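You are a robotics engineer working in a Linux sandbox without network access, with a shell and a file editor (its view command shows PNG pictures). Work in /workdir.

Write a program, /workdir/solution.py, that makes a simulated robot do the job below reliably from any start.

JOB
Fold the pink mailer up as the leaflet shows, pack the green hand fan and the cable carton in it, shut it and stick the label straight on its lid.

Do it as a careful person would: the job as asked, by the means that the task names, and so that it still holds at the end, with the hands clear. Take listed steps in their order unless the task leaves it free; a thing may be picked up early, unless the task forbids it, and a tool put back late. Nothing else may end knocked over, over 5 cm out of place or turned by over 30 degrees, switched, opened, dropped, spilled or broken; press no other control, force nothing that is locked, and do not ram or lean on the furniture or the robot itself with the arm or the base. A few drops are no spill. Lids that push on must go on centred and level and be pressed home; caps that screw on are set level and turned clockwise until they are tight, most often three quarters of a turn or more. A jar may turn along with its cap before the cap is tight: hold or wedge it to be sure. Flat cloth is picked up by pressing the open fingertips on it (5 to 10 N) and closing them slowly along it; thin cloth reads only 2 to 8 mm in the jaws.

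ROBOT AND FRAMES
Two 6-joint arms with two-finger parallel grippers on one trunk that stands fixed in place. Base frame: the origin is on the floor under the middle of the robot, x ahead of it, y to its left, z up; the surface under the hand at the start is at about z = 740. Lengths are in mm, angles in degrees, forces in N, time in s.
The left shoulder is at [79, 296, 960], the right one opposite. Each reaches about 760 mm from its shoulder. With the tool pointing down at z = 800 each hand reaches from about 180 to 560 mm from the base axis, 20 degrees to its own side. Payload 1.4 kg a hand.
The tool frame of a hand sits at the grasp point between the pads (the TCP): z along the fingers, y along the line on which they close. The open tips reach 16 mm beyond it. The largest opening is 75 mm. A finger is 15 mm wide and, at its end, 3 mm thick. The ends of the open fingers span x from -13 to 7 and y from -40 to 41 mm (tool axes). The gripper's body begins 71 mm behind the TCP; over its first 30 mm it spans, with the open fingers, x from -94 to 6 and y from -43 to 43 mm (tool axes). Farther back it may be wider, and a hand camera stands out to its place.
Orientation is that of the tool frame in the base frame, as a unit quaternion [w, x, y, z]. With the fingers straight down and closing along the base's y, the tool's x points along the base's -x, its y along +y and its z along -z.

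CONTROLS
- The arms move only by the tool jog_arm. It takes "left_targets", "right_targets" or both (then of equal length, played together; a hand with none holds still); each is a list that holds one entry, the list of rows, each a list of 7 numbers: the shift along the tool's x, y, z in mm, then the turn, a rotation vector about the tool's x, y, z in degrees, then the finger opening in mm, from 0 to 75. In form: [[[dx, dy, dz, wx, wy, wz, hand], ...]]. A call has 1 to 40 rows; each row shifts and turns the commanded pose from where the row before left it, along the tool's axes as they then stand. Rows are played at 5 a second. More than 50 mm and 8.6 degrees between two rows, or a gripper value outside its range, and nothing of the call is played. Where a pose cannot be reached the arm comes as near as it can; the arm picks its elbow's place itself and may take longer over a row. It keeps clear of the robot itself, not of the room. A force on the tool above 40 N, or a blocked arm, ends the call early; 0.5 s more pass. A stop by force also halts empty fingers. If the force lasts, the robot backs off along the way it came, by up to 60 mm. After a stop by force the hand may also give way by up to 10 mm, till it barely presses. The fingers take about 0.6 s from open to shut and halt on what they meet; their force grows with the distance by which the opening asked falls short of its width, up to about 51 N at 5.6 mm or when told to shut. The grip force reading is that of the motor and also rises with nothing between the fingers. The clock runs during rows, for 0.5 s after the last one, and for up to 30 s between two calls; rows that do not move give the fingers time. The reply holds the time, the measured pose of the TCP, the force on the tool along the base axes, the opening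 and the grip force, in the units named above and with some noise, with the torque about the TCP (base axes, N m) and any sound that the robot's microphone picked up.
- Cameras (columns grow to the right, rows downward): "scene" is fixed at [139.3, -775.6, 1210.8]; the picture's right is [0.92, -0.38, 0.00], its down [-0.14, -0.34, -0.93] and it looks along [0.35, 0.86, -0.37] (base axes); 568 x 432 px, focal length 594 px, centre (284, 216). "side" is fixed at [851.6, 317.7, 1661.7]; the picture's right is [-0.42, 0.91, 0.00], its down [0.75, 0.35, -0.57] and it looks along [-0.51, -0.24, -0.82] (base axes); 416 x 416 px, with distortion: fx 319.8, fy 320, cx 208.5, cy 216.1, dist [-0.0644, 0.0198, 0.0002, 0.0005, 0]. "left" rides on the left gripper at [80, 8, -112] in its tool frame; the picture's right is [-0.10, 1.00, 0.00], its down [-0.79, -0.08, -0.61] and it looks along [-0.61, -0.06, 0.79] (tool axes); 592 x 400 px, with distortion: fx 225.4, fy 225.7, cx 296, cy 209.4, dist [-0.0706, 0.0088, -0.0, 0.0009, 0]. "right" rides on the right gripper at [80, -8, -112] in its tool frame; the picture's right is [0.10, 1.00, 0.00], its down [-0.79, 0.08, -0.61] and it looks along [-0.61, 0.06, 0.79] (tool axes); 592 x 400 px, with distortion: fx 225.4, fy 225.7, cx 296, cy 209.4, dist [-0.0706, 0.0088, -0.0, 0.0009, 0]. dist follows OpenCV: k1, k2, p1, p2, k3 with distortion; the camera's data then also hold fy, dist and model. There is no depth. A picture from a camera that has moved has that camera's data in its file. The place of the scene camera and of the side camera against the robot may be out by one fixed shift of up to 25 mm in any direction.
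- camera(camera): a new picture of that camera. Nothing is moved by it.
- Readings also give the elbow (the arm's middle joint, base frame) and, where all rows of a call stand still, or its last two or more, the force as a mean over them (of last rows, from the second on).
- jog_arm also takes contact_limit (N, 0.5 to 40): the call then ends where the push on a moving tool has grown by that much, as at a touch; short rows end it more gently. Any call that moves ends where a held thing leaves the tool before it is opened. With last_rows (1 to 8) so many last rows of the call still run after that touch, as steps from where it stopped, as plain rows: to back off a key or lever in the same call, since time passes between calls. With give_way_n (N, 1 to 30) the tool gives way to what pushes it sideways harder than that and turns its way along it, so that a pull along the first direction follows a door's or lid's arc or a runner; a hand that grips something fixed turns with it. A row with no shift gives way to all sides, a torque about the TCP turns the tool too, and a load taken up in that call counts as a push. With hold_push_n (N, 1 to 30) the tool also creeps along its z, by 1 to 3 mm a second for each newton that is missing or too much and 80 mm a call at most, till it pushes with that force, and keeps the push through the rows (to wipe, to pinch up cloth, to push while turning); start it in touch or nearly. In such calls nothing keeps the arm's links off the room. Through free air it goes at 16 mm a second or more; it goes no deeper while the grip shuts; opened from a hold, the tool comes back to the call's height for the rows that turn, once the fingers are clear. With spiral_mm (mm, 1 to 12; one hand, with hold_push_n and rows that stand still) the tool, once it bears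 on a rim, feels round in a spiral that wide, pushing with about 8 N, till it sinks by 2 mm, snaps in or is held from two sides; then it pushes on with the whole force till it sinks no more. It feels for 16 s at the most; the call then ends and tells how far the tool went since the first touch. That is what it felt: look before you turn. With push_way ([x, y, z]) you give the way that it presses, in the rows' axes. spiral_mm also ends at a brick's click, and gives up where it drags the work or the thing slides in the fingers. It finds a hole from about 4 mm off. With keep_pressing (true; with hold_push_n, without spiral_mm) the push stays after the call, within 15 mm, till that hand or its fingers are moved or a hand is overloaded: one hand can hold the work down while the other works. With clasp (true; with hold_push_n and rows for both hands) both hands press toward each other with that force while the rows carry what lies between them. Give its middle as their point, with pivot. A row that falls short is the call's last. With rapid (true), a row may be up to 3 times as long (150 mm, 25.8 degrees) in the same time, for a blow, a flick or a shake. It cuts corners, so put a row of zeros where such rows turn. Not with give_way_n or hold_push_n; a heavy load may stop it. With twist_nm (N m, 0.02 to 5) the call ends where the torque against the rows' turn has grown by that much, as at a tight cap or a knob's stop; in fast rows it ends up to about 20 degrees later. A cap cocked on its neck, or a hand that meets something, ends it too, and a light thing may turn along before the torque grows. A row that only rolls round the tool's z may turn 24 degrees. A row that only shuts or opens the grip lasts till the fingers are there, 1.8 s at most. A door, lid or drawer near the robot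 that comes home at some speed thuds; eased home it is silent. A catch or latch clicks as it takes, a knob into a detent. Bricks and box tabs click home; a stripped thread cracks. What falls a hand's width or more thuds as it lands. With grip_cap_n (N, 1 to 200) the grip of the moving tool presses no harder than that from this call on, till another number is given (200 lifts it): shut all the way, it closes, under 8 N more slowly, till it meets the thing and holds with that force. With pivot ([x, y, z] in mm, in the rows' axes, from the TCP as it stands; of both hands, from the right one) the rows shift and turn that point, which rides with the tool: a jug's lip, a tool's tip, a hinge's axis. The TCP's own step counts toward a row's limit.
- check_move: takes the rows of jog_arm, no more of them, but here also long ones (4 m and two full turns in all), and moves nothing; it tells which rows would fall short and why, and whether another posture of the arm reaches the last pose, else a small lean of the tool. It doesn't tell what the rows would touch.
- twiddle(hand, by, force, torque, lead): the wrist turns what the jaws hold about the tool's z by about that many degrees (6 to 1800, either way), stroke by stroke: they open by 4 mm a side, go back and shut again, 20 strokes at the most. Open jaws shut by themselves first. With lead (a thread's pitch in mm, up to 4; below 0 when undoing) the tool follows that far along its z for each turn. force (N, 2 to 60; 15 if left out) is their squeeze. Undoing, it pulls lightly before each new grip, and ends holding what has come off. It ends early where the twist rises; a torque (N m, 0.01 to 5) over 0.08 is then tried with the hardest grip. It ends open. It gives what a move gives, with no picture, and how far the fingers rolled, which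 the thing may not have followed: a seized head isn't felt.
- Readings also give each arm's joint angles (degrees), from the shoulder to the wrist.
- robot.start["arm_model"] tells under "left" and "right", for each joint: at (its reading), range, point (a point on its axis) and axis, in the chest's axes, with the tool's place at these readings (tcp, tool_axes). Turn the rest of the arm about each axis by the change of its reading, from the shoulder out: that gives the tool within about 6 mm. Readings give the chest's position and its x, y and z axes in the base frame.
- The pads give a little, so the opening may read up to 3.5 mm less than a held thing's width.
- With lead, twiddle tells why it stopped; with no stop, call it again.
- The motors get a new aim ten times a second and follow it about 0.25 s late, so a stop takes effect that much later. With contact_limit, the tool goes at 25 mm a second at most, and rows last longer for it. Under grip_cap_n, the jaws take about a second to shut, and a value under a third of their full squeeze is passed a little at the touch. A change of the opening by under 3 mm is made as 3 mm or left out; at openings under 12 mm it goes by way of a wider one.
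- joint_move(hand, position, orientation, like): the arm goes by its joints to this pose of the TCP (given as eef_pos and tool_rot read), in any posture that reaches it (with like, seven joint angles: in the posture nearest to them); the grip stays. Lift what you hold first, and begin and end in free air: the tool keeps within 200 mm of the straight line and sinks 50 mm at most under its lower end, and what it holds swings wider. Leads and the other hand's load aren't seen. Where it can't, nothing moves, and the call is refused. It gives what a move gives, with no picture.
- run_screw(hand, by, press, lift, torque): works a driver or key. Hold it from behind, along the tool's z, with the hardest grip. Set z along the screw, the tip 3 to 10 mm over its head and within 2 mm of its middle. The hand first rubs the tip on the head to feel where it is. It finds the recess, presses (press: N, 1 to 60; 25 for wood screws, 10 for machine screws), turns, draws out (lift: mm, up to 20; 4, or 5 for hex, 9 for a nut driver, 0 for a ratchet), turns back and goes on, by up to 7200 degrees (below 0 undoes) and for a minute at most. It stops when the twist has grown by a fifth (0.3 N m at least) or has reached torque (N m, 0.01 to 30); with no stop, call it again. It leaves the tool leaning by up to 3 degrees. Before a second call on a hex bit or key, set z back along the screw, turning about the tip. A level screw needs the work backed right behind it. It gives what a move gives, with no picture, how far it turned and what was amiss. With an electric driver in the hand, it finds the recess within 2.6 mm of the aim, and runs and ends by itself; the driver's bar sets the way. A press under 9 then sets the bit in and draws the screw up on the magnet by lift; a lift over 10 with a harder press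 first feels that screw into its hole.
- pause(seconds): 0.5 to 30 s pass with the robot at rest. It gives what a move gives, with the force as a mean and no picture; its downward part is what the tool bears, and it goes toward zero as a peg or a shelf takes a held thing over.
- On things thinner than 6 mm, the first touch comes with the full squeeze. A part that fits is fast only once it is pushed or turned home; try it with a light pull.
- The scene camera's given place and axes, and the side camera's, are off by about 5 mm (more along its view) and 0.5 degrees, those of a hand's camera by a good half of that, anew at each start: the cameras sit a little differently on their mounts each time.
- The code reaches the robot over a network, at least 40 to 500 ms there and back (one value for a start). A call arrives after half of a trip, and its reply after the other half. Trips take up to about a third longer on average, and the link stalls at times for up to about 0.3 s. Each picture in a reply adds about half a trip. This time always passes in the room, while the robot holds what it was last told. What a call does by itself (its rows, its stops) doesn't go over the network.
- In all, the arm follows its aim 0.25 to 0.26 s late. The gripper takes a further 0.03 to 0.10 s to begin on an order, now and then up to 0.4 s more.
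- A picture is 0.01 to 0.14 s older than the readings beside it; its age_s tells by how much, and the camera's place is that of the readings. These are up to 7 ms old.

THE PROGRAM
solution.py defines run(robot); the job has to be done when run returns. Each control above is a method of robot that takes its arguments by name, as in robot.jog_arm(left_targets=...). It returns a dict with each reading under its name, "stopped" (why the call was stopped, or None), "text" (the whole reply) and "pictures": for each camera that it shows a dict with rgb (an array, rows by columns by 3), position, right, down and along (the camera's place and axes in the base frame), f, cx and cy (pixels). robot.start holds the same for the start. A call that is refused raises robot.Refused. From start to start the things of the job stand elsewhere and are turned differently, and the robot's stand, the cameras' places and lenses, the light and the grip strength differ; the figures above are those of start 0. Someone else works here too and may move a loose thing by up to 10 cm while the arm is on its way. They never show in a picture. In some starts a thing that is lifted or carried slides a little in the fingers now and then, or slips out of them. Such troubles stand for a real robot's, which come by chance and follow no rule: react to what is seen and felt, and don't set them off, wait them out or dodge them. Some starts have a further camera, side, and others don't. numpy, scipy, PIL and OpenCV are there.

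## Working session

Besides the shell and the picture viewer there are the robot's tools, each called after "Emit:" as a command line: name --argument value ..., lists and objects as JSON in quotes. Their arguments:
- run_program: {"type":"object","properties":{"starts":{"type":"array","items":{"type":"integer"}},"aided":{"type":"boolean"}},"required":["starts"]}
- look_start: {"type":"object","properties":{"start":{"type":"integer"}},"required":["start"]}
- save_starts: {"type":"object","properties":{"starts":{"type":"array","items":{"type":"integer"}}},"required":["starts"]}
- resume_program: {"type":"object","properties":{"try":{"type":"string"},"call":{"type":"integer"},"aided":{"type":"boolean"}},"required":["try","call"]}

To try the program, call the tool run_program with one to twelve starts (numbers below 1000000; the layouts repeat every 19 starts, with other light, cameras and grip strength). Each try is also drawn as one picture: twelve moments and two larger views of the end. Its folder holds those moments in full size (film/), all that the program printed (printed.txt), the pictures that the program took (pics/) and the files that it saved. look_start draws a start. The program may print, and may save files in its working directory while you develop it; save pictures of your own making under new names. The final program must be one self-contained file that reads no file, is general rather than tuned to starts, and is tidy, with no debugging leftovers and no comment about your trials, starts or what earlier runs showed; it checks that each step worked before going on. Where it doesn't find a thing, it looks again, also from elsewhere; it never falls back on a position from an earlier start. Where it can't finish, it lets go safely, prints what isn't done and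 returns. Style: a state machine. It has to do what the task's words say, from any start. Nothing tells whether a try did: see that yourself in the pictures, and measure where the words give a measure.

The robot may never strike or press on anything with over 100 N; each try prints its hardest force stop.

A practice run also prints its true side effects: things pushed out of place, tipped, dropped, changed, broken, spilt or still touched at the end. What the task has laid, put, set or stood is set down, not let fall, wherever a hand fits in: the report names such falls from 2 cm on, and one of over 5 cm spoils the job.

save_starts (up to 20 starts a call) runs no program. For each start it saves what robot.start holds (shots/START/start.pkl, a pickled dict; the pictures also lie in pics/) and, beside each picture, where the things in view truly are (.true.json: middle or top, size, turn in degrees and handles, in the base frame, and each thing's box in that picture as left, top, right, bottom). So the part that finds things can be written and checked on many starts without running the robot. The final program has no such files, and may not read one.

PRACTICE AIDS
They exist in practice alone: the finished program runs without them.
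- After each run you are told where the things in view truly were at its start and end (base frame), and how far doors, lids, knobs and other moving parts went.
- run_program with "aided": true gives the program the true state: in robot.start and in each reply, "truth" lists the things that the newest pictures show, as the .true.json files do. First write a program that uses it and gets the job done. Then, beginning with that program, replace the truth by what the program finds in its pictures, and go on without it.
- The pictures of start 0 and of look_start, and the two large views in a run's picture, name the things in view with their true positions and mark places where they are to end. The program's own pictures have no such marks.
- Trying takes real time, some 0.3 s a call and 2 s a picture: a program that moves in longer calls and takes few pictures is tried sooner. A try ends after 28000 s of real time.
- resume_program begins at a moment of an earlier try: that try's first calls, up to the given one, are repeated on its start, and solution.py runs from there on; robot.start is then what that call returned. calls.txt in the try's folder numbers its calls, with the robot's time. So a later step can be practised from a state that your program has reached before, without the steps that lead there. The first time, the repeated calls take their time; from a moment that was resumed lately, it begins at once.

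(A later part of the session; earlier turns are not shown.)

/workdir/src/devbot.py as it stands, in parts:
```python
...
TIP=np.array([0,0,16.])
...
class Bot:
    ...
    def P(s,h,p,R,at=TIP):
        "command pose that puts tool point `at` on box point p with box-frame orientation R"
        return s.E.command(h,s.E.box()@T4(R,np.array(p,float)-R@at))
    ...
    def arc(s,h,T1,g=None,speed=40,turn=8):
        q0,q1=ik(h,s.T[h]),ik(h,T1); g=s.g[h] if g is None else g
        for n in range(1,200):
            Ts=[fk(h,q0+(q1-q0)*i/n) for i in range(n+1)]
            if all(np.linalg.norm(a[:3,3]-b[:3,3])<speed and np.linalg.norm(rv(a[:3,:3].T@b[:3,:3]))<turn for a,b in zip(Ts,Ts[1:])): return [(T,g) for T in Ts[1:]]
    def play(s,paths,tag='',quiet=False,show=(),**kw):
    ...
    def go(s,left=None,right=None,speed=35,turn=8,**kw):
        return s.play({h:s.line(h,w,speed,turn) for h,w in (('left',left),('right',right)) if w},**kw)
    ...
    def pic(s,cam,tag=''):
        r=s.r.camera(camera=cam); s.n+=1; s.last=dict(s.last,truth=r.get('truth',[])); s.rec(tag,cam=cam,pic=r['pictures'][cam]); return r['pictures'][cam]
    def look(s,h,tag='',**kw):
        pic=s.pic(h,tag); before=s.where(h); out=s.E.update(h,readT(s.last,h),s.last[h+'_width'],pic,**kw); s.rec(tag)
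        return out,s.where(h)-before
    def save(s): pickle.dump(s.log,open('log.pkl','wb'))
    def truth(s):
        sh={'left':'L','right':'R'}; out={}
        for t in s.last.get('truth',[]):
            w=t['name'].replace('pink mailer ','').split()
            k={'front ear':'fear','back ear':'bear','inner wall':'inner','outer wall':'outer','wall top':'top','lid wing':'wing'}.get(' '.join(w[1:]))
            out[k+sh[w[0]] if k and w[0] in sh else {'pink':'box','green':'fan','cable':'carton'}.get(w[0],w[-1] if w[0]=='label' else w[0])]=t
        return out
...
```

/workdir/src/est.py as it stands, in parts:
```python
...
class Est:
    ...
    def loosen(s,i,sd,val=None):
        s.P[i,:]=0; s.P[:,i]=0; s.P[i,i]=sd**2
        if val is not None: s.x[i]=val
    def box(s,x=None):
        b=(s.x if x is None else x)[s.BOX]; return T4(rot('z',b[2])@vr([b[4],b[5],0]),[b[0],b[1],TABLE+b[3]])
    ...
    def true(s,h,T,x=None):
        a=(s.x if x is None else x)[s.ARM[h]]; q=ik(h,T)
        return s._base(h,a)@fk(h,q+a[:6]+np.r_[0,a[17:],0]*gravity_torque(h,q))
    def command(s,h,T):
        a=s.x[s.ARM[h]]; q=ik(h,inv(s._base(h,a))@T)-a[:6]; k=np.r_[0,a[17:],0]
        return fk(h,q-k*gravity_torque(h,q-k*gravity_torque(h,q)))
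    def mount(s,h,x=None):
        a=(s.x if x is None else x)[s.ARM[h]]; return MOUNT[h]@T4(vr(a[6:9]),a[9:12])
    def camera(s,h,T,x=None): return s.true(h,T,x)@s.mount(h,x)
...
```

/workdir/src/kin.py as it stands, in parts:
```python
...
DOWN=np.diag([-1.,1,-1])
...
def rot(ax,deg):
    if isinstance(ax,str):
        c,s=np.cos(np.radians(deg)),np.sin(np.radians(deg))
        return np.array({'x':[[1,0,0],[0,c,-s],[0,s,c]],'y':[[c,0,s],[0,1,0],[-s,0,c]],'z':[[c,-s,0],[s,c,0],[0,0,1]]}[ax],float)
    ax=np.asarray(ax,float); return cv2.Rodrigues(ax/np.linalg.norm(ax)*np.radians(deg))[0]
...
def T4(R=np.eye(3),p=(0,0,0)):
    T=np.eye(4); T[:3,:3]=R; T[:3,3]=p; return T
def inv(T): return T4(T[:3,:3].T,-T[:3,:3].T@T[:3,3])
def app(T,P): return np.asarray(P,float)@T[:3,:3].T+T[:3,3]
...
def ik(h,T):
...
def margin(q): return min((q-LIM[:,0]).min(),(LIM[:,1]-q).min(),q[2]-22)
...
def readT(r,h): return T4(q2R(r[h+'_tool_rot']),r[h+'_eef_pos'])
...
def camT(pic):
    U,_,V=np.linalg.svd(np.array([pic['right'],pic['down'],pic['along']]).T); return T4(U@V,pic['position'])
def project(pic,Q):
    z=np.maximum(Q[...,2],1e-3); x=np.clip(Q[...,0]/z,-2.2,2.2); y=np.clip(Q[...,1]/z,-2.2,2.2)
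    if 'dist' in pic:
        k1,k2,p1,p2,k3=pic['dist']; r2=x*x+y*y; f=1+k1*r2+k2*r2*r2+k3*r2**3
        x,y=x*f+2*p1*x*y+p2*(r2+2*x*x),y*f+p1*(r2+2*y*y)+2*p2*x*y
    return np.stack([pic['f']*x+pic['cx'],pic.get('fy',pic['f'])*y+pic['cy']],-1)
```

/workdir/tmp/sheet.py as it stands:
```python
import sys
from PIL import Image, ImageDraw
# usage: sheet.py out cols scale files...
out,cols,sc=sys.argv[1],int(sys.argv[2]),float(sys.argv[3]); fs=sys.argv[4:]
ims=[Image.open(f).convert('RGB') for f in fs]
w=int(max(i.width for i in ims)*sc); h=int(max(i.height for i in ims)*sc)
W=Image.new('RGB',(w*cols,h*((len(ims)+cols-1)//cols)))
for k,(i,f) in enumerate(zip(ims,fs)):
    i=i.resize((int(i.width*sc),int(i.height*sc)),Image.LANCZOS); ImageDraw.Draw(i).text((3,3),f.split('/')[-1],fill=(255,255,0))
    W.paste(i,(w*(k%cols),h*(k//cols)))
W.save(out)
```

```bash
cd /workdir; ls start0/pics shots/2/pics pics; cat shots/2/pics/000_scene.true.json | head -c 6000
```

```text
pics:

shots/2/pics:
000_left.json
000_left.png
000_left.true.json
000_right.json
000_right.png
000_right.true.json
000_scene.json
000_scene.png
000_scene.true.json
000_side.json
000_side.png
000_side.true.json

start0/pics:
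000_left.json
000_left.png
000_right.json
000_right.png
000_scene.json
000_scene.png
000_side.json
000_side.png
{"time_s": 0.0, "things": [{"name": "pink mailer", "centre": [318.0, -10.0, 741.0], "size": [226.0, 123.0, 3.0], "yaw": -92.0, "tilt": 0, "foot_top_z": [740.0, 743.0], "box": [178, 239, 260, 302]}, {"name": "green hand fan", "centre": [248.0, 391.0, 761.0], "size": [92.0, 189.0, 42.0], "yaw": -166.0, "tilt": 4, "foot_top_z": [733.0, 789.0], "handles": [[239.0, 426.0, 756.0]], "box": [182, 171, 223, 202]}, {"name": "pink mailer inside", "top": [322.0, -10.0, 743.0], "size": [182.0, 96.0], "yaw": -92.0}, {"name": "cable carton", "centre": [532.0, 304.0, 749.0], "size": [75.0, 40.0, 18.0], "yaw": -173.0, "tilt": 0, "foot_top_z": [740.0, 758.0], "box": [305, 190, 341, 205]}, {"name": "label", "centre": [503.0, -377.0, 815.0], "size": [100.0, 100.0, 0.0], "yaw": -97.0, "tilt": 0, "foot_top_z": [814.0, 816.0], "box": [335, 331, 439, 391]}, {"name": "pink mailer left inner wall", "centre": [325.0, 222.0, 741.0], "handles": [[326.0, 252.0, 741.0]], "moves": "turns", "axis": [1.0, -0.03, 0.0], "pivot": [324.0, 186.0, 741.0], "now": 0.0, "shut_open": [90.0, 0.0], "box": [201, 209, 258, 223]}, {"name": "pink mailer left wall top", "centre": [324.0, 182.0, 741.0], "moves": "turns", "axis": [1.0, -0.03, 0.0], "pivot": [324.0, 179.0, 741.0], "now": 0.0, "shut_open": [90.0, 0.0], "box": [200, 222, 258, 224]}, {"name": "pink mailer left outer wall", "centre": [322.0, 141.0, 741.0], "moves": "turns", "axis": [1.0, -0.03, 0.0], "pivot": [321.0, 104.0, 741.0], "now": 0.0, "shut_open": [90.0, 0.0], "box": [194, 224, 260, 240]}, {"name": "pink mailer left back ear", "centre": [420.0, 125.0, 741.0], "handles": [[416.0, 147.0, 741.0]], "moves": "turns", "axis": [1.0, -0.03, 0.0], "pivot":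 [421.0, 97.0, 741.0], "now": 0.0, "shut_open": [90.0, 0.0], "box": [261, 227, 298, 240]}, {"name": "pink mailer right front ear", "centre": [216.0, -144.0, 741.0], "handles": [[220.0, -166.0, 741.0]], "moves": "turns", "axis": [-1.0, 0.03, 0.0], "pivot": [215.0, -116.0, 741.0], "now": -0.0, "shut_open": [90.0, 0.0], "box": [128, 300, 177, 323]}, {"name": "pink mailer right outer wall", "centre": [313.0, -160.0, 741.0], "moves": "turns", "axis": [-1.0, 0.03, 0.0], "pivot": [315.0, -123.0, 741.0], "now": -0.0, "shut_open": [90.0, 0.0], "box": [170, 300, 260, 331]}, {"name": "pink mailer left front ear", "centre": [224.0, 131.0, 741.0], "handles": [[229.0, 153.0, 741.0]], "moves": "turns", "axis": [1.0, -0.03, 0.0], "pivot": [222.0, 103.0, 741.0], "now": -0.0, "shut_open": [90.0, 0.0], "box": [156, 228, 196, 241]}, {"name": "pink mailer front wall", "centre": [219.0, -7.0, 741.0], "moves": "turns", "axis": [0.03, 1.0, 0.0], "pivot": [256.0, -8.0, 741.0], "now": 0.0, "shut_open": [90.0, 0.0], "box": [129, 240, 195, 302]}, {"name": "pink mailer right wall top", "centre": [312.0, -201.0, 741.0], "moves": "turns", "axis": [-1.0, 0.03, 0.0], "pivot": [312.0, -198.0, 741.0], "now": 0.0, "shut_open": [90.0, 0.0], "box": [173, 328, 257, 332]}, {"name": "pink mailer right back ear", "centre": [412.0, -150.0, 741.0], "handles": [[407.0, -172.0, 741.0]], "moves": "turns", "axis": [-1.0, 0.03, 0.0], "pivot": [414.0, -122.0, 741.0], "now": 0.0, "shut_open": [90.0, 0.0], "box": [262, 298, 307, 321]}, {"name": "pink mailer right inner wall", "centre": [311.0, -242.0, 741.0], "handles": [[310.0, -271.0, 741.0]], "moves": "turns", "axis": [-1.0, 0.03, 0.0], "pivot": [312.0, -205.0, 741.0], "now": 0.0, "shut_open": [90.0, 0.0], "box": [167, 330, 257, 367]}]}
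```

View /workdir/start0/pics/000_scene.png

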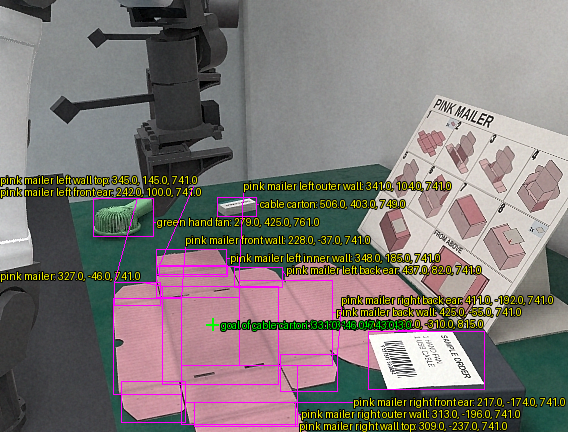

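```bash
cd /workdir; cat > src/e4.py <<'EOF'
def run(robot):
    print(os.getcwd())
    b=Bot(robot,('005_start2',23))
    try:
        b.go(left=[b.P('left',(0,60,-28),DOWN)],tag='press')
        R=rot('x',12)@DOWN; at=TIP+[0,3,0]
        b.go(right=[(b.P('right',(-90,-185,60),R,at),75)],quiet=True)
        for k in range(3): b.E.loosen(42+k,[3,3,1][k])
        b.look('right')
        b.go(right=[(b.P('right',(-90,-178,15),R,at),0)],quiet=True)
        b.go(right=[b.P('right',(-90,-174,-2),R,at)],quiet=True,speed=6)
        b.go(right=[b.P('right',(-90,-167+9,-2),R,at)],speed=4,tag='push',show=('box',))
        pt=lambda r,a:(-90,-110-r*np.cos(np.radians(a)),r*np.sin(np.radians(a))-2)
        S=('fearR','front')
        b.go(right=[b.P('right',pt(48,a),R,at) for a in (5,10,15,20)],speed=6,tag='20',show=S)
        b.go(right=[b.P('right',pt(48,a),R,at) for a in (25,30,35,40)],speed=6,tag='40',show=S)
        b.go(right=[b.P('right',pt(44,a),R,at) for a in (45,50,55,60)],speed=6,tag='60',show=S)
        b.pic('right')
        for a in (60,75,90,105,120,135):
            R=rot('x',20)@DOWN
            if a>60: b.go(right=[b.P('right',pt(42,x),R,at) for x in np.linspace(25,a,8)],speed=10,tag=f'to {a}',show=S)
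            b.go(right=[b.P('right',pt(42,x),R,at) for x in np.linspace(a,25,6)]+[b.P('right',pt(72,14),R,at)],speed=15,tag='   rel',show=S)
        robot.pause(seconds=10); b.n+=1; b.pic('right'); print(b.truth()['fearR']['now'])
    finally: b.save()
EOF
cat src/kin.py src/est.py src/devbot.py src/e4.py > solution.py
```

```text
(no output)
```

Emit:
resume_program --try "runs/005_start2" --call 23 --aided true

```text
start 2: the program ran to its end; ended at 88 s after 23 calls; force stops 0; side effects: mb is still touched; picture: runs/007_start2/film.png
truly, at the start (base frame, mm): pink mailer middle [318.0, -10.0, 741.0], turned -92.0 degrees; green hand fan middle [248.0, 391.0, 761.0], turned -166.0 degrees; pink mailer inside top [322.0, -10.0, 743.0], turned -92.0 degrees; cable carton middle [532.0, 304.0, 749.0], turned -173.0 degrees; label middle [503.0, -377.0, 815.0], turned -97.0 degrees; pink mailer left inner wall middle [325.0, 222.0, 741.0], turned to 0.0 degrees (shut 90.0, open 0.0); pink mailer left wall top middle [324.0, 182.0, 741.0], turned to 0.0 degrees (shut 90.0, open 0.0); pink mailer left outer wall middle [322.0, 141.0, 741.0], turned to 0.0 degrees (shut 90.0, open 0.0); pink mailer left back ear middle [420.0, 125.0, 741.0], turned to 0.0 degrees (shut 90.0, open 0.0); pink mailer right front ear middle [216.0, -144.0, 741.0], turned to -0.0 degrees (shut 90.0, open 0.0); pink mailer right outer wall middle [313.0, -160.0, 741.0], turned to -0.0 degrees (shut 90.0, open 0.0); pink mailer left front ear middle [224.0, 131.0, 741.0], turned to -0.0 degrees (shut 90.0, open 0.0); pink mailer front wall middle [219.0, -7.0, 741.0], turned to 0.0 degrees (shut 90.0, open 0.0); pink mailer right wall top middle [312.0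, -201.0, 741.0], turned to 0.0 degrees (shut 90.0, open 0.0); pink mailer right back ear middle [412.0, -150.0, 741.0], turned to 0.0 degrees (shut 90.0, open 0.0); pink mailer right inner wall middle [311.0, -242.0, 741.0], turned to 0.0 degrees (shut 90.0, open 0.0)
truly, at the end (base frame, mm): pink mailer middle [318.0, -10.0, 741.0], turned -92.0 degrees; green hand fan middle [248.0, 391.0, 761.0], turned -166.0 degrees; pink mailer inside top [322.0, -10.0, 743.0], turned -92.0 degrees; cable carton middle [532.0, 304.0, 749.0], turned -173.0 degrees; label middle [503.0, -377.0, 815.0], turned -97.0 degrees; pink mailer right front ear middle [216.0, -144.0, 742.0], turned to 0.0 degrees (shut 90.0, open 0.0); pink mailer left outer wall middle [322.0, 141.0, 741.0], turned to 0.0 degrees (shut 90.0, open 0.0); pink mailer right wall top middle [312.0, -201.0, 741.0], turned to -0.0 degrees (shut 90.0, open 0.0); pink mailer right outer wall middle [314.0, -161.0, 741.0], turned to 0.0 degrees (shut 90.0, open 0.0); pink mailer right inner wall middle [311.0, -242.0, 741.0], turned to -0.0 degrees (shut 90.0, open 0.0); pink mailer front wall middle [219.0, -7.0, 741.0], turned to 0.0 degrees (shut 90.0, open 0.0); pink mailer back wall middle [417.0, -13.0, 741.0], turned to 0.0 degrees (shut 90.0, open 0.0); pink mailer left front ear middle [224.0, 131.0, 742.0], turned to 0.0 degrees (shut 90.0, open 0.0); pink mailer left back ear middle [420.0, 125.0, 741.0], turned to 0.0 degrees (shut 90.0, open 0.0); pink mailer left wall top middle [324.0, 182.0, 742.0], turned to -0.0 degrees (shut 90.0, open 0.0); pink mailer left inner wall middle [325.0, 222.0, 742.0], turned to -0.0 degrees (shut 90.0, open 0.0)
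truly, parts that move: pink mailer left inner wall turns from 90 (shut) to 0 (open) degrees: 0 at the start, 0 to 0 on the way, -0 at the end; pink mailer left wall top turns from 90 (shut) to 0 (open) degrees: 0 at the start, 0 to 0 on the way, -0 at the end; pink mailer left outer wall turns from 90 (shut) to 0 (open) degrees: 0 at the start, 0 to 0 on the way, 0 at the end; pink mailer left back ear turns from 90 (shut) to 0 (open) degrees: 0 at the start, 0 to 0 on the way, 0 at the end; pink mailer right front ear turns from 90 (shut) to 0 (open) degrees: -0 at the start, -0 to -0 on the way, 0 at the end; pink mailer right outer wall turns from 90 (shut) to 0 (open) degrees: -0 at the start, -0 to -0 on the way, 0 at the end; pink mailer left front ear turns from 90 (shut) to 0 (open) degrees: -0 at the start, -0 to -0 on the way, 0 at the end; pink mailer front wall turns from 90 (shut) to 0 (open) degrees: 0 at the start, 0 to 0 on the way, 0 at the end
/workdir/runs/007_start2
#24 press l at [-0.7 59.7  0.8] e [-0.3  0.3 29.1] F [-2.  4. 16.]
  STOP None ["right hand out of reach, approached as far as the arm can: row 2 (row 2: the arm would meet the robot's body; short by 6.0 mm and 0.0 degrees)"]
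#29 push r at [ -93.  -166.3   10.3] e [-2.5 -5.5 13.1] F [-2. -1.  0.] box=[[318.0, -10.0, 741.0], -92.0, 0]
#30 20 r at [ -93.6 -162.8   25.3] e [-3.2 -4.9 11.6] F [ 1. -1. -1.] fearR=0.0 front=0.0
#31 40 r at [ -92.3 -154.5   39.6] e [-1.9 -5.1 11.5] F [ 1. -0. -2.] fearR=0.0 front=0.0
#32 60 r at [ -92.4 -140.7   47.6] e [-2.  -6.  12.3] F [ 1. -0. -1.] fearR=0.0 front=0.0
#34    rel r at [ -90.8 -185.7   27.3] e [-0.4 -3.3 13.1] F [-0.  1.  0.] fearR=0.0 front=0.0
#35 to 75 r at [ -91.2 -127.6   49.4] e [-0.9 -4.1 12. ] F [-0. -2. -0.] fearR=0.0 front=0.0
#36    rel r at [ -90.3 -185.5   26.5] e [ 0.2 -3.  12.4] F [ 2.  1. -1.] fearR=0.0 front=0.0
#37 to 90 r at [ -90.4 -115.6   52.8] e [ 0. -3. 14.] F [-1. -0.  0.] fearR=0.0 front=0.0
#38    rel r at [ -89.4 -185.1   27.2] e [ 1.  -2.6 12.9] F [ 1.  2. -0.] fearR=0.0 front=0.0
#39 to 105 r at [ -91.8 -105.5   50.3] e [-1.4 -3.7 12.8] F [-1. -2.  0.] fearR=0.0 front=0.0
#40    rel r at [ -90.8 -184.8   27.4] e [-0.3 -2.3 13.2] F [ 1.  0. -1.] fearR=0.0 front=0.0
#41 to 120 r at [-91.8 -95.5  46.8] e [-1.4 -3.8 13.6] F [-2. -2.  0.] fearR=0.0 front=0.0
#42    rel r at [ -91.3 -184.    28.7] e [-0.9 -1.3 14.5] F [ 0.  0. -0.] fearR=0.0 front=0.0
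#43 to 135 r at [-93.  -88.3  40.1] e [-2.6 -5.3 13.4] F [0. 0. 1.] fearR=0.0 front=0.0
#44    rel r at [ -90.  -183.9   27.3] e [ 0.4 -1.2 13.2] F [ 0.  2. -1.] fearR=0.0 front=0.0
0.0
```

```bash
cd /workdir; cat runs/007_start2/calls.txt | head -40 | cut -c1-200; ls runs/007_start2/film runs/007_start2/pics
```

```text
1 2.5 s jog_arm
2 2.8 s camera
3 3.4 s camera
4 6.8 s jog_arm
5 7.2 s camera
6 7.8 s camera
7 10.3 s jog_arm
8 10.6 s camera
9 11.1 s camera
10 13.7 s jog_arm
11 14.1 s camera
12 17.4 s jog_arm
13 17.7 s camera
14 19.0 s jog_arm
15 20.1 s jog_arm
16 21.1 s jog_arm
17 22.1 s jog_arm
18 23.1 s jog_arm
19 24.1 s jog_arm
20 25.1 s jog_arm
21 26.1 s jog_arm
22 27.1 s jog_arm
23 28.1 s jog_arm
24 29.1 s jog_arm
25 30.8 s jog_arm
26 31.1 s camera
27 33.0 s jog_arm
28 34.2 s jog_arm
29 36.0 s jog_arm
30 37.6 s jog_arm
31 39.3 s jog_arm
32 41.1 s jog_arm
33 41.4 s camera
34 44.1 s jog_arm
35 47.1 s jog_arm
36 49.7 s jog_arm
37 52.8 s jog_arm
38 55.3 s jog_arm
39 58.4 s jog_arm
40 61.0 s jog_arm
runs/007_start2/film:
00_27s.png
01_33s.png
02_39s.png
03_39s.png
04_47s.png
05_53s.png
06_58s.png
07_65s.png
08_73s.png
09_73s.png
10_87s.png
11_88s.png

runs/007_start2/pics:
032_right.json
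032_right.png
041_right.json
041_right.png
060_right.json
060_right.png
```

View /workdir/runs/007_start2/film.png

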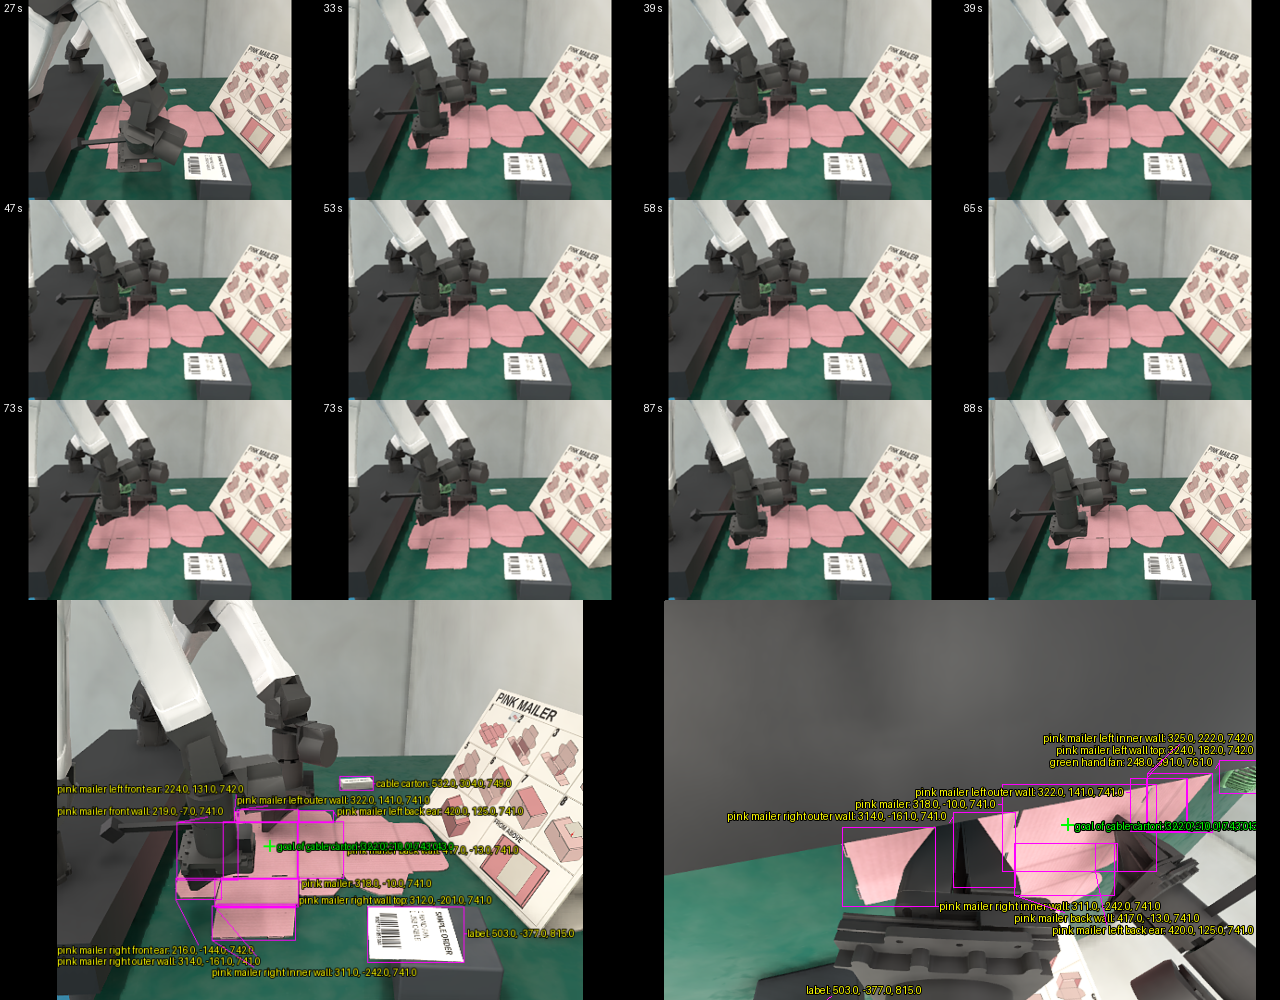

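```bash
cd /workdir; cat > src/e5.py <<'EOF'
def run(robot):
    b=Bot(robot,('005_start2',9))
    try:
        E=b.E
        # left camera looks level at the right hand
        def camto(h,pos,target,down=(0,0,-1)):
            z=np.array(target,float)-pos; z/=np.linalg.norm(z); y=np.array(down,float); y=y-z*(y@z); y/=np.linalg.norm(y)
            return E.command(h,E.box()@T4(np.c_[np.cross(y,z),y,z],pos)@inv(E.mount(h)))
        b.go(right=[b.P('right',(40,-120,120),DOWN)],quiet=True)
        TL=camto('left',np.array([40,190,200.]),(40,-80,170),(0,0,-1))
        print(ik('left',TL))
        b.play({'left':b.arc('left',TL,75)},quiet=True)
        b.pic('scene','s')
        for yaw,g in ((0,75),(45,75),(90,75),(90,0),(-45,0),(-90,0),(-90,75),(0,0)):
            T=b.P('right',(40,-80,50),rot('z',yaw)@DOWN); print(ik('right',T))
            if margin(ik('right',T))<0: continue
            b.play({'right':b.arc('right',T,g)+[(T,g)]*3},quiet=True)
            b.pic('left','hand'); b.pic('scene','hand'); b.pic('side','hand')
        r=robot.check_move(right_targets=[[[300,0,-100,0,0,0,0],[-300,0,100,0,0,0,0],[0,300,0,0,0,0,0],[0,-300,0,0,0,0,0],[0,0,100,0,0,0,0]]])
        print(r.keys(),r['text'])
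    finally: b.save()
EOF
cat src/kin.py src/est.py src/devbot.py src/e5.py > solution.py; sed -n 1,14p runs/005_start2/calls.txt
```

```text
1 2.5 s jog_arm
2 2.8 s camera
3 3.4 s camera
4 6.8 s jog_arm
5 7.2 s camera
6 7.8 s camera
7 10.3 s jog_arm
8 10.6 s camera
9 11.1 s camera
10 13.7 s jog_arm
11 14.1 s camera
12 17.4 s jog_arm
13 17.7 s camera
14 19.0 s jog_arm
```

Emit:
resume_program --try "runs/005_start2" --call 9 --aided false

```text
start 2: the program crashed; ended at 13 s after 1 calls; force stops 0; side effects: none; picture: runs/008_start2/film.png
truly, at the start (base frame, mm): pink mailer middle [318.0, -10.0, 741.0], turned -92.0 degrees; green hand fan middle [248.0, 391.0, 761.0], turned -166.0 degrees; pink mailer inside top [322.0, -10.0, 743.0], turned -92.0 degrees; cable carton middle [532.0, 304.0, 749.0], turned -173.0 degrees; label middle [503.0, -377.0, 815.0], turned -97.0 degrees; pink mailer left inner wall middle [325.0, 222.0, 741.0], turned to 0.0 degrees (shut 90.0, open 0.0); pink mailer left wall top middle [324.0, 182.0, 741.0], turned to 0.0 degrees (shut 90.0, open 0.0); pink mailer left outer wall middle [322.0, 141.0, 741.0], turned to 0.0 degrees (shut 90.0, open 0.0); pink mailer left back ear middle [420.0, 125.0, 741.0], turned to 0.0 degrees (shut 90.0, open 0.0); pink mailer right front ear middle [216.0, -144.0, 741.0], turned to -0.0 degrees (shut 90.0, open 0.0); pink mailer right outer wall middle [313.0, -160.0, 741.0], turned to -0.0 degrees (shut 90.0, open 0.0); pink mailer left front ear middle [224.0, 131.0, 741.0], turned to -0.0 degrees (shut 90.0, open 0.0); pink mailer front wall middle [219.0, -7.0, 741.0], turned to 0.0 degrees (shut 90.0, open 0.0); pink mailer right wall top middle [312.0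, -201.0, 741.0], turned to 0.0 degrees (shut 90.0, open 0.0); pink mailer right back ear middle [412.0, -150.0, 741.0], turned to 0.0 degrees (shut 90.0, open 0.0); pink mailer right inner wall middle [311.0, -242.0, 741.0], turned to 0.0 degrees (shut 90.0, open 0.0)
truly, at the end (base frame, mm): pink mailer middle [318.0, -10.0, 741.0], turned -92.0 degrees; green hand fan middle [248.0, 391.0, 761.0], turned -166.0 degrees; pink mailer inside top [322.0, -10.0, 743.0], turned -92.0 degrees; cable carton middle [532.0, 304.0, 749.0], turned -173.0 degrees; label middle [503.0, -377.0, 815.0], turned -97.0 degrees; pink mailer left outer wall middle [322.0, 141.0, 741.0], turned to 0.0 degrees (shut 90.0, open 0.0); pink mailer left front ear middle [224.0, 131.0, 741.0], turned to -0.0 degrees (shut 90.0, open 0.0); pink mailer left wall top middle [324.0, 182.0, 741.0], turned to 0.0 degrees (shut 90.0, open 0.0); pink mailer right outer wall middle [313.0, -160.0, 741.0], turned to -0.0 degrees (shut 90.0, open 0.0); pink mailer right back ear middle [412.0, -150.0, 741.0], turned to 0.0 degrees (shut 90.0, open 0.0); pink mailer left inner wall middle [325.0, 222.0, 741.0], turned to 0.0 degrees (shut 90.0, open 0.0); pink mailer right wall top middle [312.0, -201.0, 741.0], turned to 0.0 degrees (shut 90.0, open 0.0); pink mailer left back ear middle [420.0, 125.0, 741.0], turned to 0.0 degrees (shut 90.0, open 0.0); pink mailer front wall middle [219.0, -7.0, 741.0], turned to 0.0 degrees (shut 90.0, open 0.0); pink mailer right inner wall middle [311.0, -242.0, 741.0], turned to 0.0 degrees (shut 90.0, open 0.0); pink mailer back wall middle [417.0, -12.0, 741.0], turned to -0.0 degrees (shut 90.0, open 0.0)
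truly, parts that move: pink mailer left inner wall turns from 90 (shut) to 0 (open) degrees: 0 at the start, 0 to 0 on the way, 0 at the end; pink mailer left wall top turns from 90 (shut) to 0 (open) degrees: 0 at the start, 0 to 0 on the way, 0 at the end; pink mailer left outer wall turns from 90 (shut) to 0 (open) degrees: 0 at the start, 0 to 0 on the way, 0 at the end; pink mailer left back ear turns from 90 (shut) to 0 (open) degrees: 0 at the start, 0 to 0 on the way, 0 at the end; pink mailer right front ear turns from 90 (shut) to 0 (open) degrees: -0 at the start, -0 to -0 on the way, -0 at the end; pink mailer right outer wall turns from 90 (shut) to 0 (open) degrees: -0 at the start, -0 to -0 on the way, -0 at the end; pink mailer left front ear turns from 90 (shut) to 0 (open) degrees: -0 at the start, -0 to -0 on the way, -0 at the end; pink mailer front wall turns from 90 (shut) to 0 (open) degrees: 0 at the start, 0 to 0 on the way, 0 at the end
[  25.4   82.7  112.6 -164.7   37.5 -124. ]
Traceback (most recent call last):
  File "solution.py", line 306, in run
    b.play({'left':b.arc('left',TL,75)},quiet=True)
    ~~~~~~^^^^^^^^^^^^^^^^^^^^^^^^^^^^^^^^^^^^^^^^^
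  File "solution.py", line 250, in play
    if margin(ik(h,T))<0: raise RuntimeError(f'LIMIT {tag} {h} {ik(h,T)}')
                          ^^^^^^^^^^^^^^^^^^^^^^^^^^^^^^^^^^^^^^^^^^^^^^^^
RuntimeError: LIMIT  left [ 29.4  57.5 114.4 -88.7  52.5 -78.7]
```

```bash
cd /workdir
cat > tmp/dry.py <<'EOF'
import sys,pickle,numpy as np,os
os.chdir('/workdir/tmp')
src=open('/workdir/solution.py').read()
g={}; exec(src,g)
class Fake:
    def __init__(s): s.start=pickle.load(open('/workdir/shots/2/start.pkl','rb'))
    def __getattr__(s,k): return lambda **kw:dict(s.start,stopped=None,text='time: 0')
g['Bot'].look=lambda s,*a,**k:(0,0)
g['print']=lambda *a,**k:None
g['run'](Fake()); print('dry ok')
EOF
python3 - <<'EOF'
s=open('/workdir/src/e5.py').read()
s=s.replace("TL=camto('left',np.array([40,190,200.]),(40,-80,170),(0,0,-1))","TL=b.P('left',(40,110,170),rot('x',-40)@rot('z',-90)@DOWN)")
open('/workdir/src/e5.py','w').write(s)
EOF
cat src/kin.py src/est.py src/devbot.py src/e5.py > solution.py; python3 tmp/dry.py
```

```text
dry ok
```

Emit:
resume_program --try "runs/005_start2" --call 9 --aided true

```text
start 2: the program ran to its end; ended at 41 s after 28 calls; force stops 0; side effects: none; picture: runs/009_start2/film.png
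truly, at the start (base frame, mm): pink mailer middle [318.0, -10.0, 741.0], turned -92.0 degrees; green hand fan middle [248.0, 391.0, 761.0], turned -166.0 degrees; pink mailer inside top [322.0, -10.0, 743.0], turned -92.0 degrees; cable carton middle [532.0, 304.0, 749.0], turned -173.0 degrees; label middle [503.0, -377.0, 815.0], turned -97.0 degrees; pink mailer left inner wall middle [325.0, 222.0, 741.0], turned to 0.0 degrees (shut 90.0, open 0.0); pink mailer left wall top middle [324.0, 182.0, 741.0], turned to 0.0 degrees (shut 90.0, open 0.0); pink mailer left outer wall middle [322.0, 141.0, 741.0], turned to 0.0 degrees (shut 90.0, open 0.0); pink mailer left back ear middle [420.0, 125.0, 741.0], turned to 0.0 degrees (shut 90.0, open 0.0); pink mailer right front ear middle [216.0, -144.0, 741.0], turned to -0.0 degrees (shut 90.0, open 0.0); pink mailer right outer wall middle [313.0, -160.0, 741.0], turned to -0.0 degrees (shut 90.0, open 0.0); pink mailer left front ear middle [224.0, 131.0, 741.0], turned to -0.0 degrees (shut 90.0, open 0.0); pink mailer front wall middle [219.0, -7.0, 741.0], turned to 0.0 degrees (shut 90.0, open 0.0); pink mailer right wall top middle [312.0, -201.0, 741.0], turned to 0.0 degrees (shut 90.0, open 0.0); pink mailer right back ear middle [412.0, -150.0, 741.0], turned to 0.0 degrees (shut 90.0, open 0.0); pink mailer right inner wall middle [311.0, -242.0, 741.0], turned to 0.0 degrees (shut 90.0, open 0.0)
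truly, at the end (base frame, mm): pink mailer middle [318.0, -10.0, 741.0], turned -92.0 degrees; green hand fan middle [248.0, 391.0, 761.0], turned -166.0 degrees; pink mailer inside top [322.0, -10.0, 743.0], turned -92.0 degrees; cable carton middle [532.0, 304.0, 749.0], turned -173.0 degrees; label middle [503.0, -377.0, 815.0], turned -97.0 degrees; pink mailer right back ear middle [412.0, -150.0, 741.0], turned to 0.0 degrees (shut 90.0, open 0.0); pink mailer right outer wall middle [313.0, -160.0, 741.0], turned to -0.0 degrees (shut 90.0, open 0.0); pink mailer back wall middle [417.0, -12.0, 741.0], turned to -0.0 degrees (shut 90.0, open 0.0); pink mailer right wall top middle [312.0, -201.0, 741.0], turned to 0.0 degrees (shut 90.0, open 0.0); pink mailer right front ear middle [216.0, -144.0, 741.0], turned to -0.0 degrees (shut 90.0, open 0.0); pink mailer right inner wall middle [311.0, -242.0, 741.0], turned to 0.0 degrees (shut 90.0, open 0.0); pink mailer right lid wing middle [510.0, -145.0, 741.0], turned to 0.0 degrees (shut 90.0, open 0.0); pink mailer front wall middle [219.0, -7.0, 741.0], turned to 0.0 degrees (shut 90.0, open 0.0); pink mailer left outer wall middle [322.0, 141.0, 741.0], turned to 0.0 degrees (shut 90.0, open 0.0); pink mailer lid middle [514.0, -15.0, 741.0], turned to -0.0 degrees (shut 90.0, open 0.0); pink mailer left back ear middle [420.0, 125.0, 741.0], turned to 0.0 degrees (shut 90.0, open 0.0)
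truly, parts that move: pink mailer left inner wall turns from 90 (shut) to 0 (open) degrees: 0 at the start, 0 to 0 on the way, 0 at the end; pink mailer left wall top turns from 90 (shut) to 0 (open) degrees: 0 at the start, 0 to 0 on the way, 0 at the end; pink mailer left outer wall turns from 90 (shut) to 0 (open) degrees: 0 at the start, 0 to 0 on the way, 0 at the end; pink mailer left back ear turns from 90 (shut) to 0 (open) degrees: 0 at the start, 0 to 0 on the way, 0 at the end; pink mailer right front ear turns from 90 (shut) to 0 (open) degrees: -0 at the start, -0 to -0 on the way, -0 at the end; pink mailer right outer wall turns from 90 (shut) to 0 (open) degrees: -0 at the start, -0 to -0 on the way, -0 at the end; pink mailer left front ear turns from 90 (shut) to 0 (open) degrees: -0 at the start, -0 to -0 on the way, -0 at the end; pink mailer front wall turns from 90 (shut) to 0 (open) degrees: 0 at the start, 0 to 0 on the way, 0 at the end
[ 19.9   6.8 112.8  41.6  48.1 -64.2]
[ 33.2  34.3 100.4  41.3  90.1  31.7]
[38.  35.8 97.6 42.4 90.1 -8.4]
[ 42.6  33.1 102.2  40.6  90.  -48.9]
[ 42.6  33.1 102.2  40.6  90.  -48.9]
[ 30.2  29.2 108.8  38.   90.1  73.8]
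[ 31.2  23.3 118.   34.7  90.1 119.8]
[ 31.2  23.3 118.   34.7  90.1 119.8]
[ 33.2  34.3 100.4  41.3  90.1  31.7]
dict_keys(['stopped', 'text', 'right hand would fall short', 'truth', 'pictures']) right hand would fall short: row 1, 2, 3, 4 (row 1: the arm would meet the robot's body; short by 128.0 mm and 0.0 degrees; another posture of the arm reaches the last pose)
```

```bash
cd /workdir; ls runs/009_start2/pics/*.png | tr '\n' ' '; python3 tmp/sheet.py tmp/a.png 3 0.9 $(ls runs/009_start2/pics/*left.png)
```

```text
runs/009_start2/pics/012_right.png runs/009_start2/pics/016_scene.png runs/009_start2/pics/018_left.png runs/009_start2/pics/019_scene.png runs/009_start2/pics/020_side.png runs/009_start2/pics/022_left.png runs/009_start2/pics/023_scene.png runs/009_start2/pics/024_side.png runs/009_start2/pics/026_left.png runs/009_start2/pics/027_scene.png runs/009_start2/pics/028_side.png runs/009_start2/pics/030_left.png runs/009_start2/pics/031_scene.png runs/009_start2/pics/032_side.png runs/009_start2/pics/035_left.png runs/009_start2/pics/036_scene.png runs/009_start2/pics/037_side.png runs/009_start2/pics/039_left.png runs/009_start2/pics/040_scene.png runs/009_start2/pics/041_side.png 
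```

View /workdir/tmp/a.png

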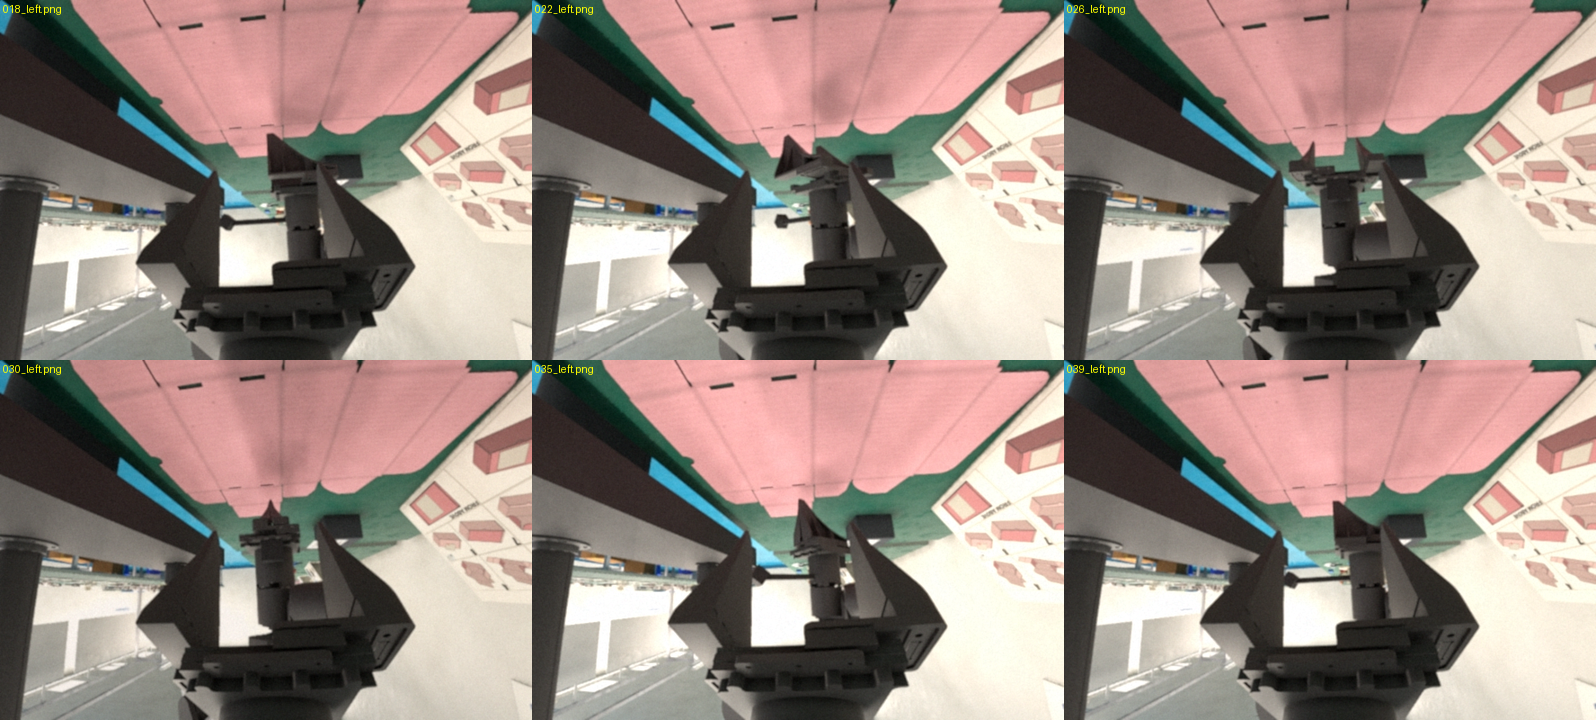

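```bash
cd /workdir; cat src/kin.py src/est.py > tmp/lib.py; cat > tmp/handview.py <<'EOF'
from lib import *
L=pickle.load(open('/workdir/runs/009_start2/log.pkl','rb'))
E=Est(); out=[]
for l in L:
    if l['tag']!='hand' or l['cam']=='side': continue
    E.x=l['x']; Tt=E.true('right',readT(l['r'],'right')); pic=l['pic']
    C=E.camera('left',readT(l['r'],'left')) if l['cam']=='left' else camT(pic)
    v=app(inv(Tt),C[:3,3]); 
    if max(abs(v[0]),abs(v[1]))<2.2*min(abs(v[0]),abs(v[1])): continue
    a,z=np.meshgrid(np.arange(-170,130,.6),np.arange(-290,30,.6))
    P=np.stack([a,a*0,z],-1) if abs(v[1])>abs(v[0]) else np.stack([a*0-44,a,z],-1)
    uv=project(pic,app(inv(C)@Tt,P)).astype(np.float32)
    im=cv2.remap(((pic['rgb']/255.)**.55*255).astype(np.uint8)[...,::-1],uv[...,0],uv[...,1],cv2.INTER_CUBIC).copy()
    for k in range(-160,130,20):
        x=int((k+170)/.6); im[::4,x]=(0,255,255) if k else (0,0,255)
        if k%40==0: cv2.putText(im,str(k),(x-10,12),0,.4,(255,0,0),1)
    for k in range(-280,30,20):
        y=int((k+290)/.6); im[y,::4]=(0,255,255) if k else (0,0,255); cv2.putText(im,str(k),(0,y),0,.4,(255,0,0),1)
    cv2.putText(im,l['cam']+(' xz' if abs(v[1])>abs(v[0]) else ' yz')+str(v.round()),(40,30),0,.5,(0,0,255),1)
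    out.append(im)
print(len(out))
while len(out)%3: out.append(out[0]*0)
cv2.imwrite('/workdir/tmp/a.png',np.vstack([np.hstack(out[i:i+3]) for i in range(0,len(out),3)]))
EOF
cd tmp; python3 handview.py
```

```text
8
```

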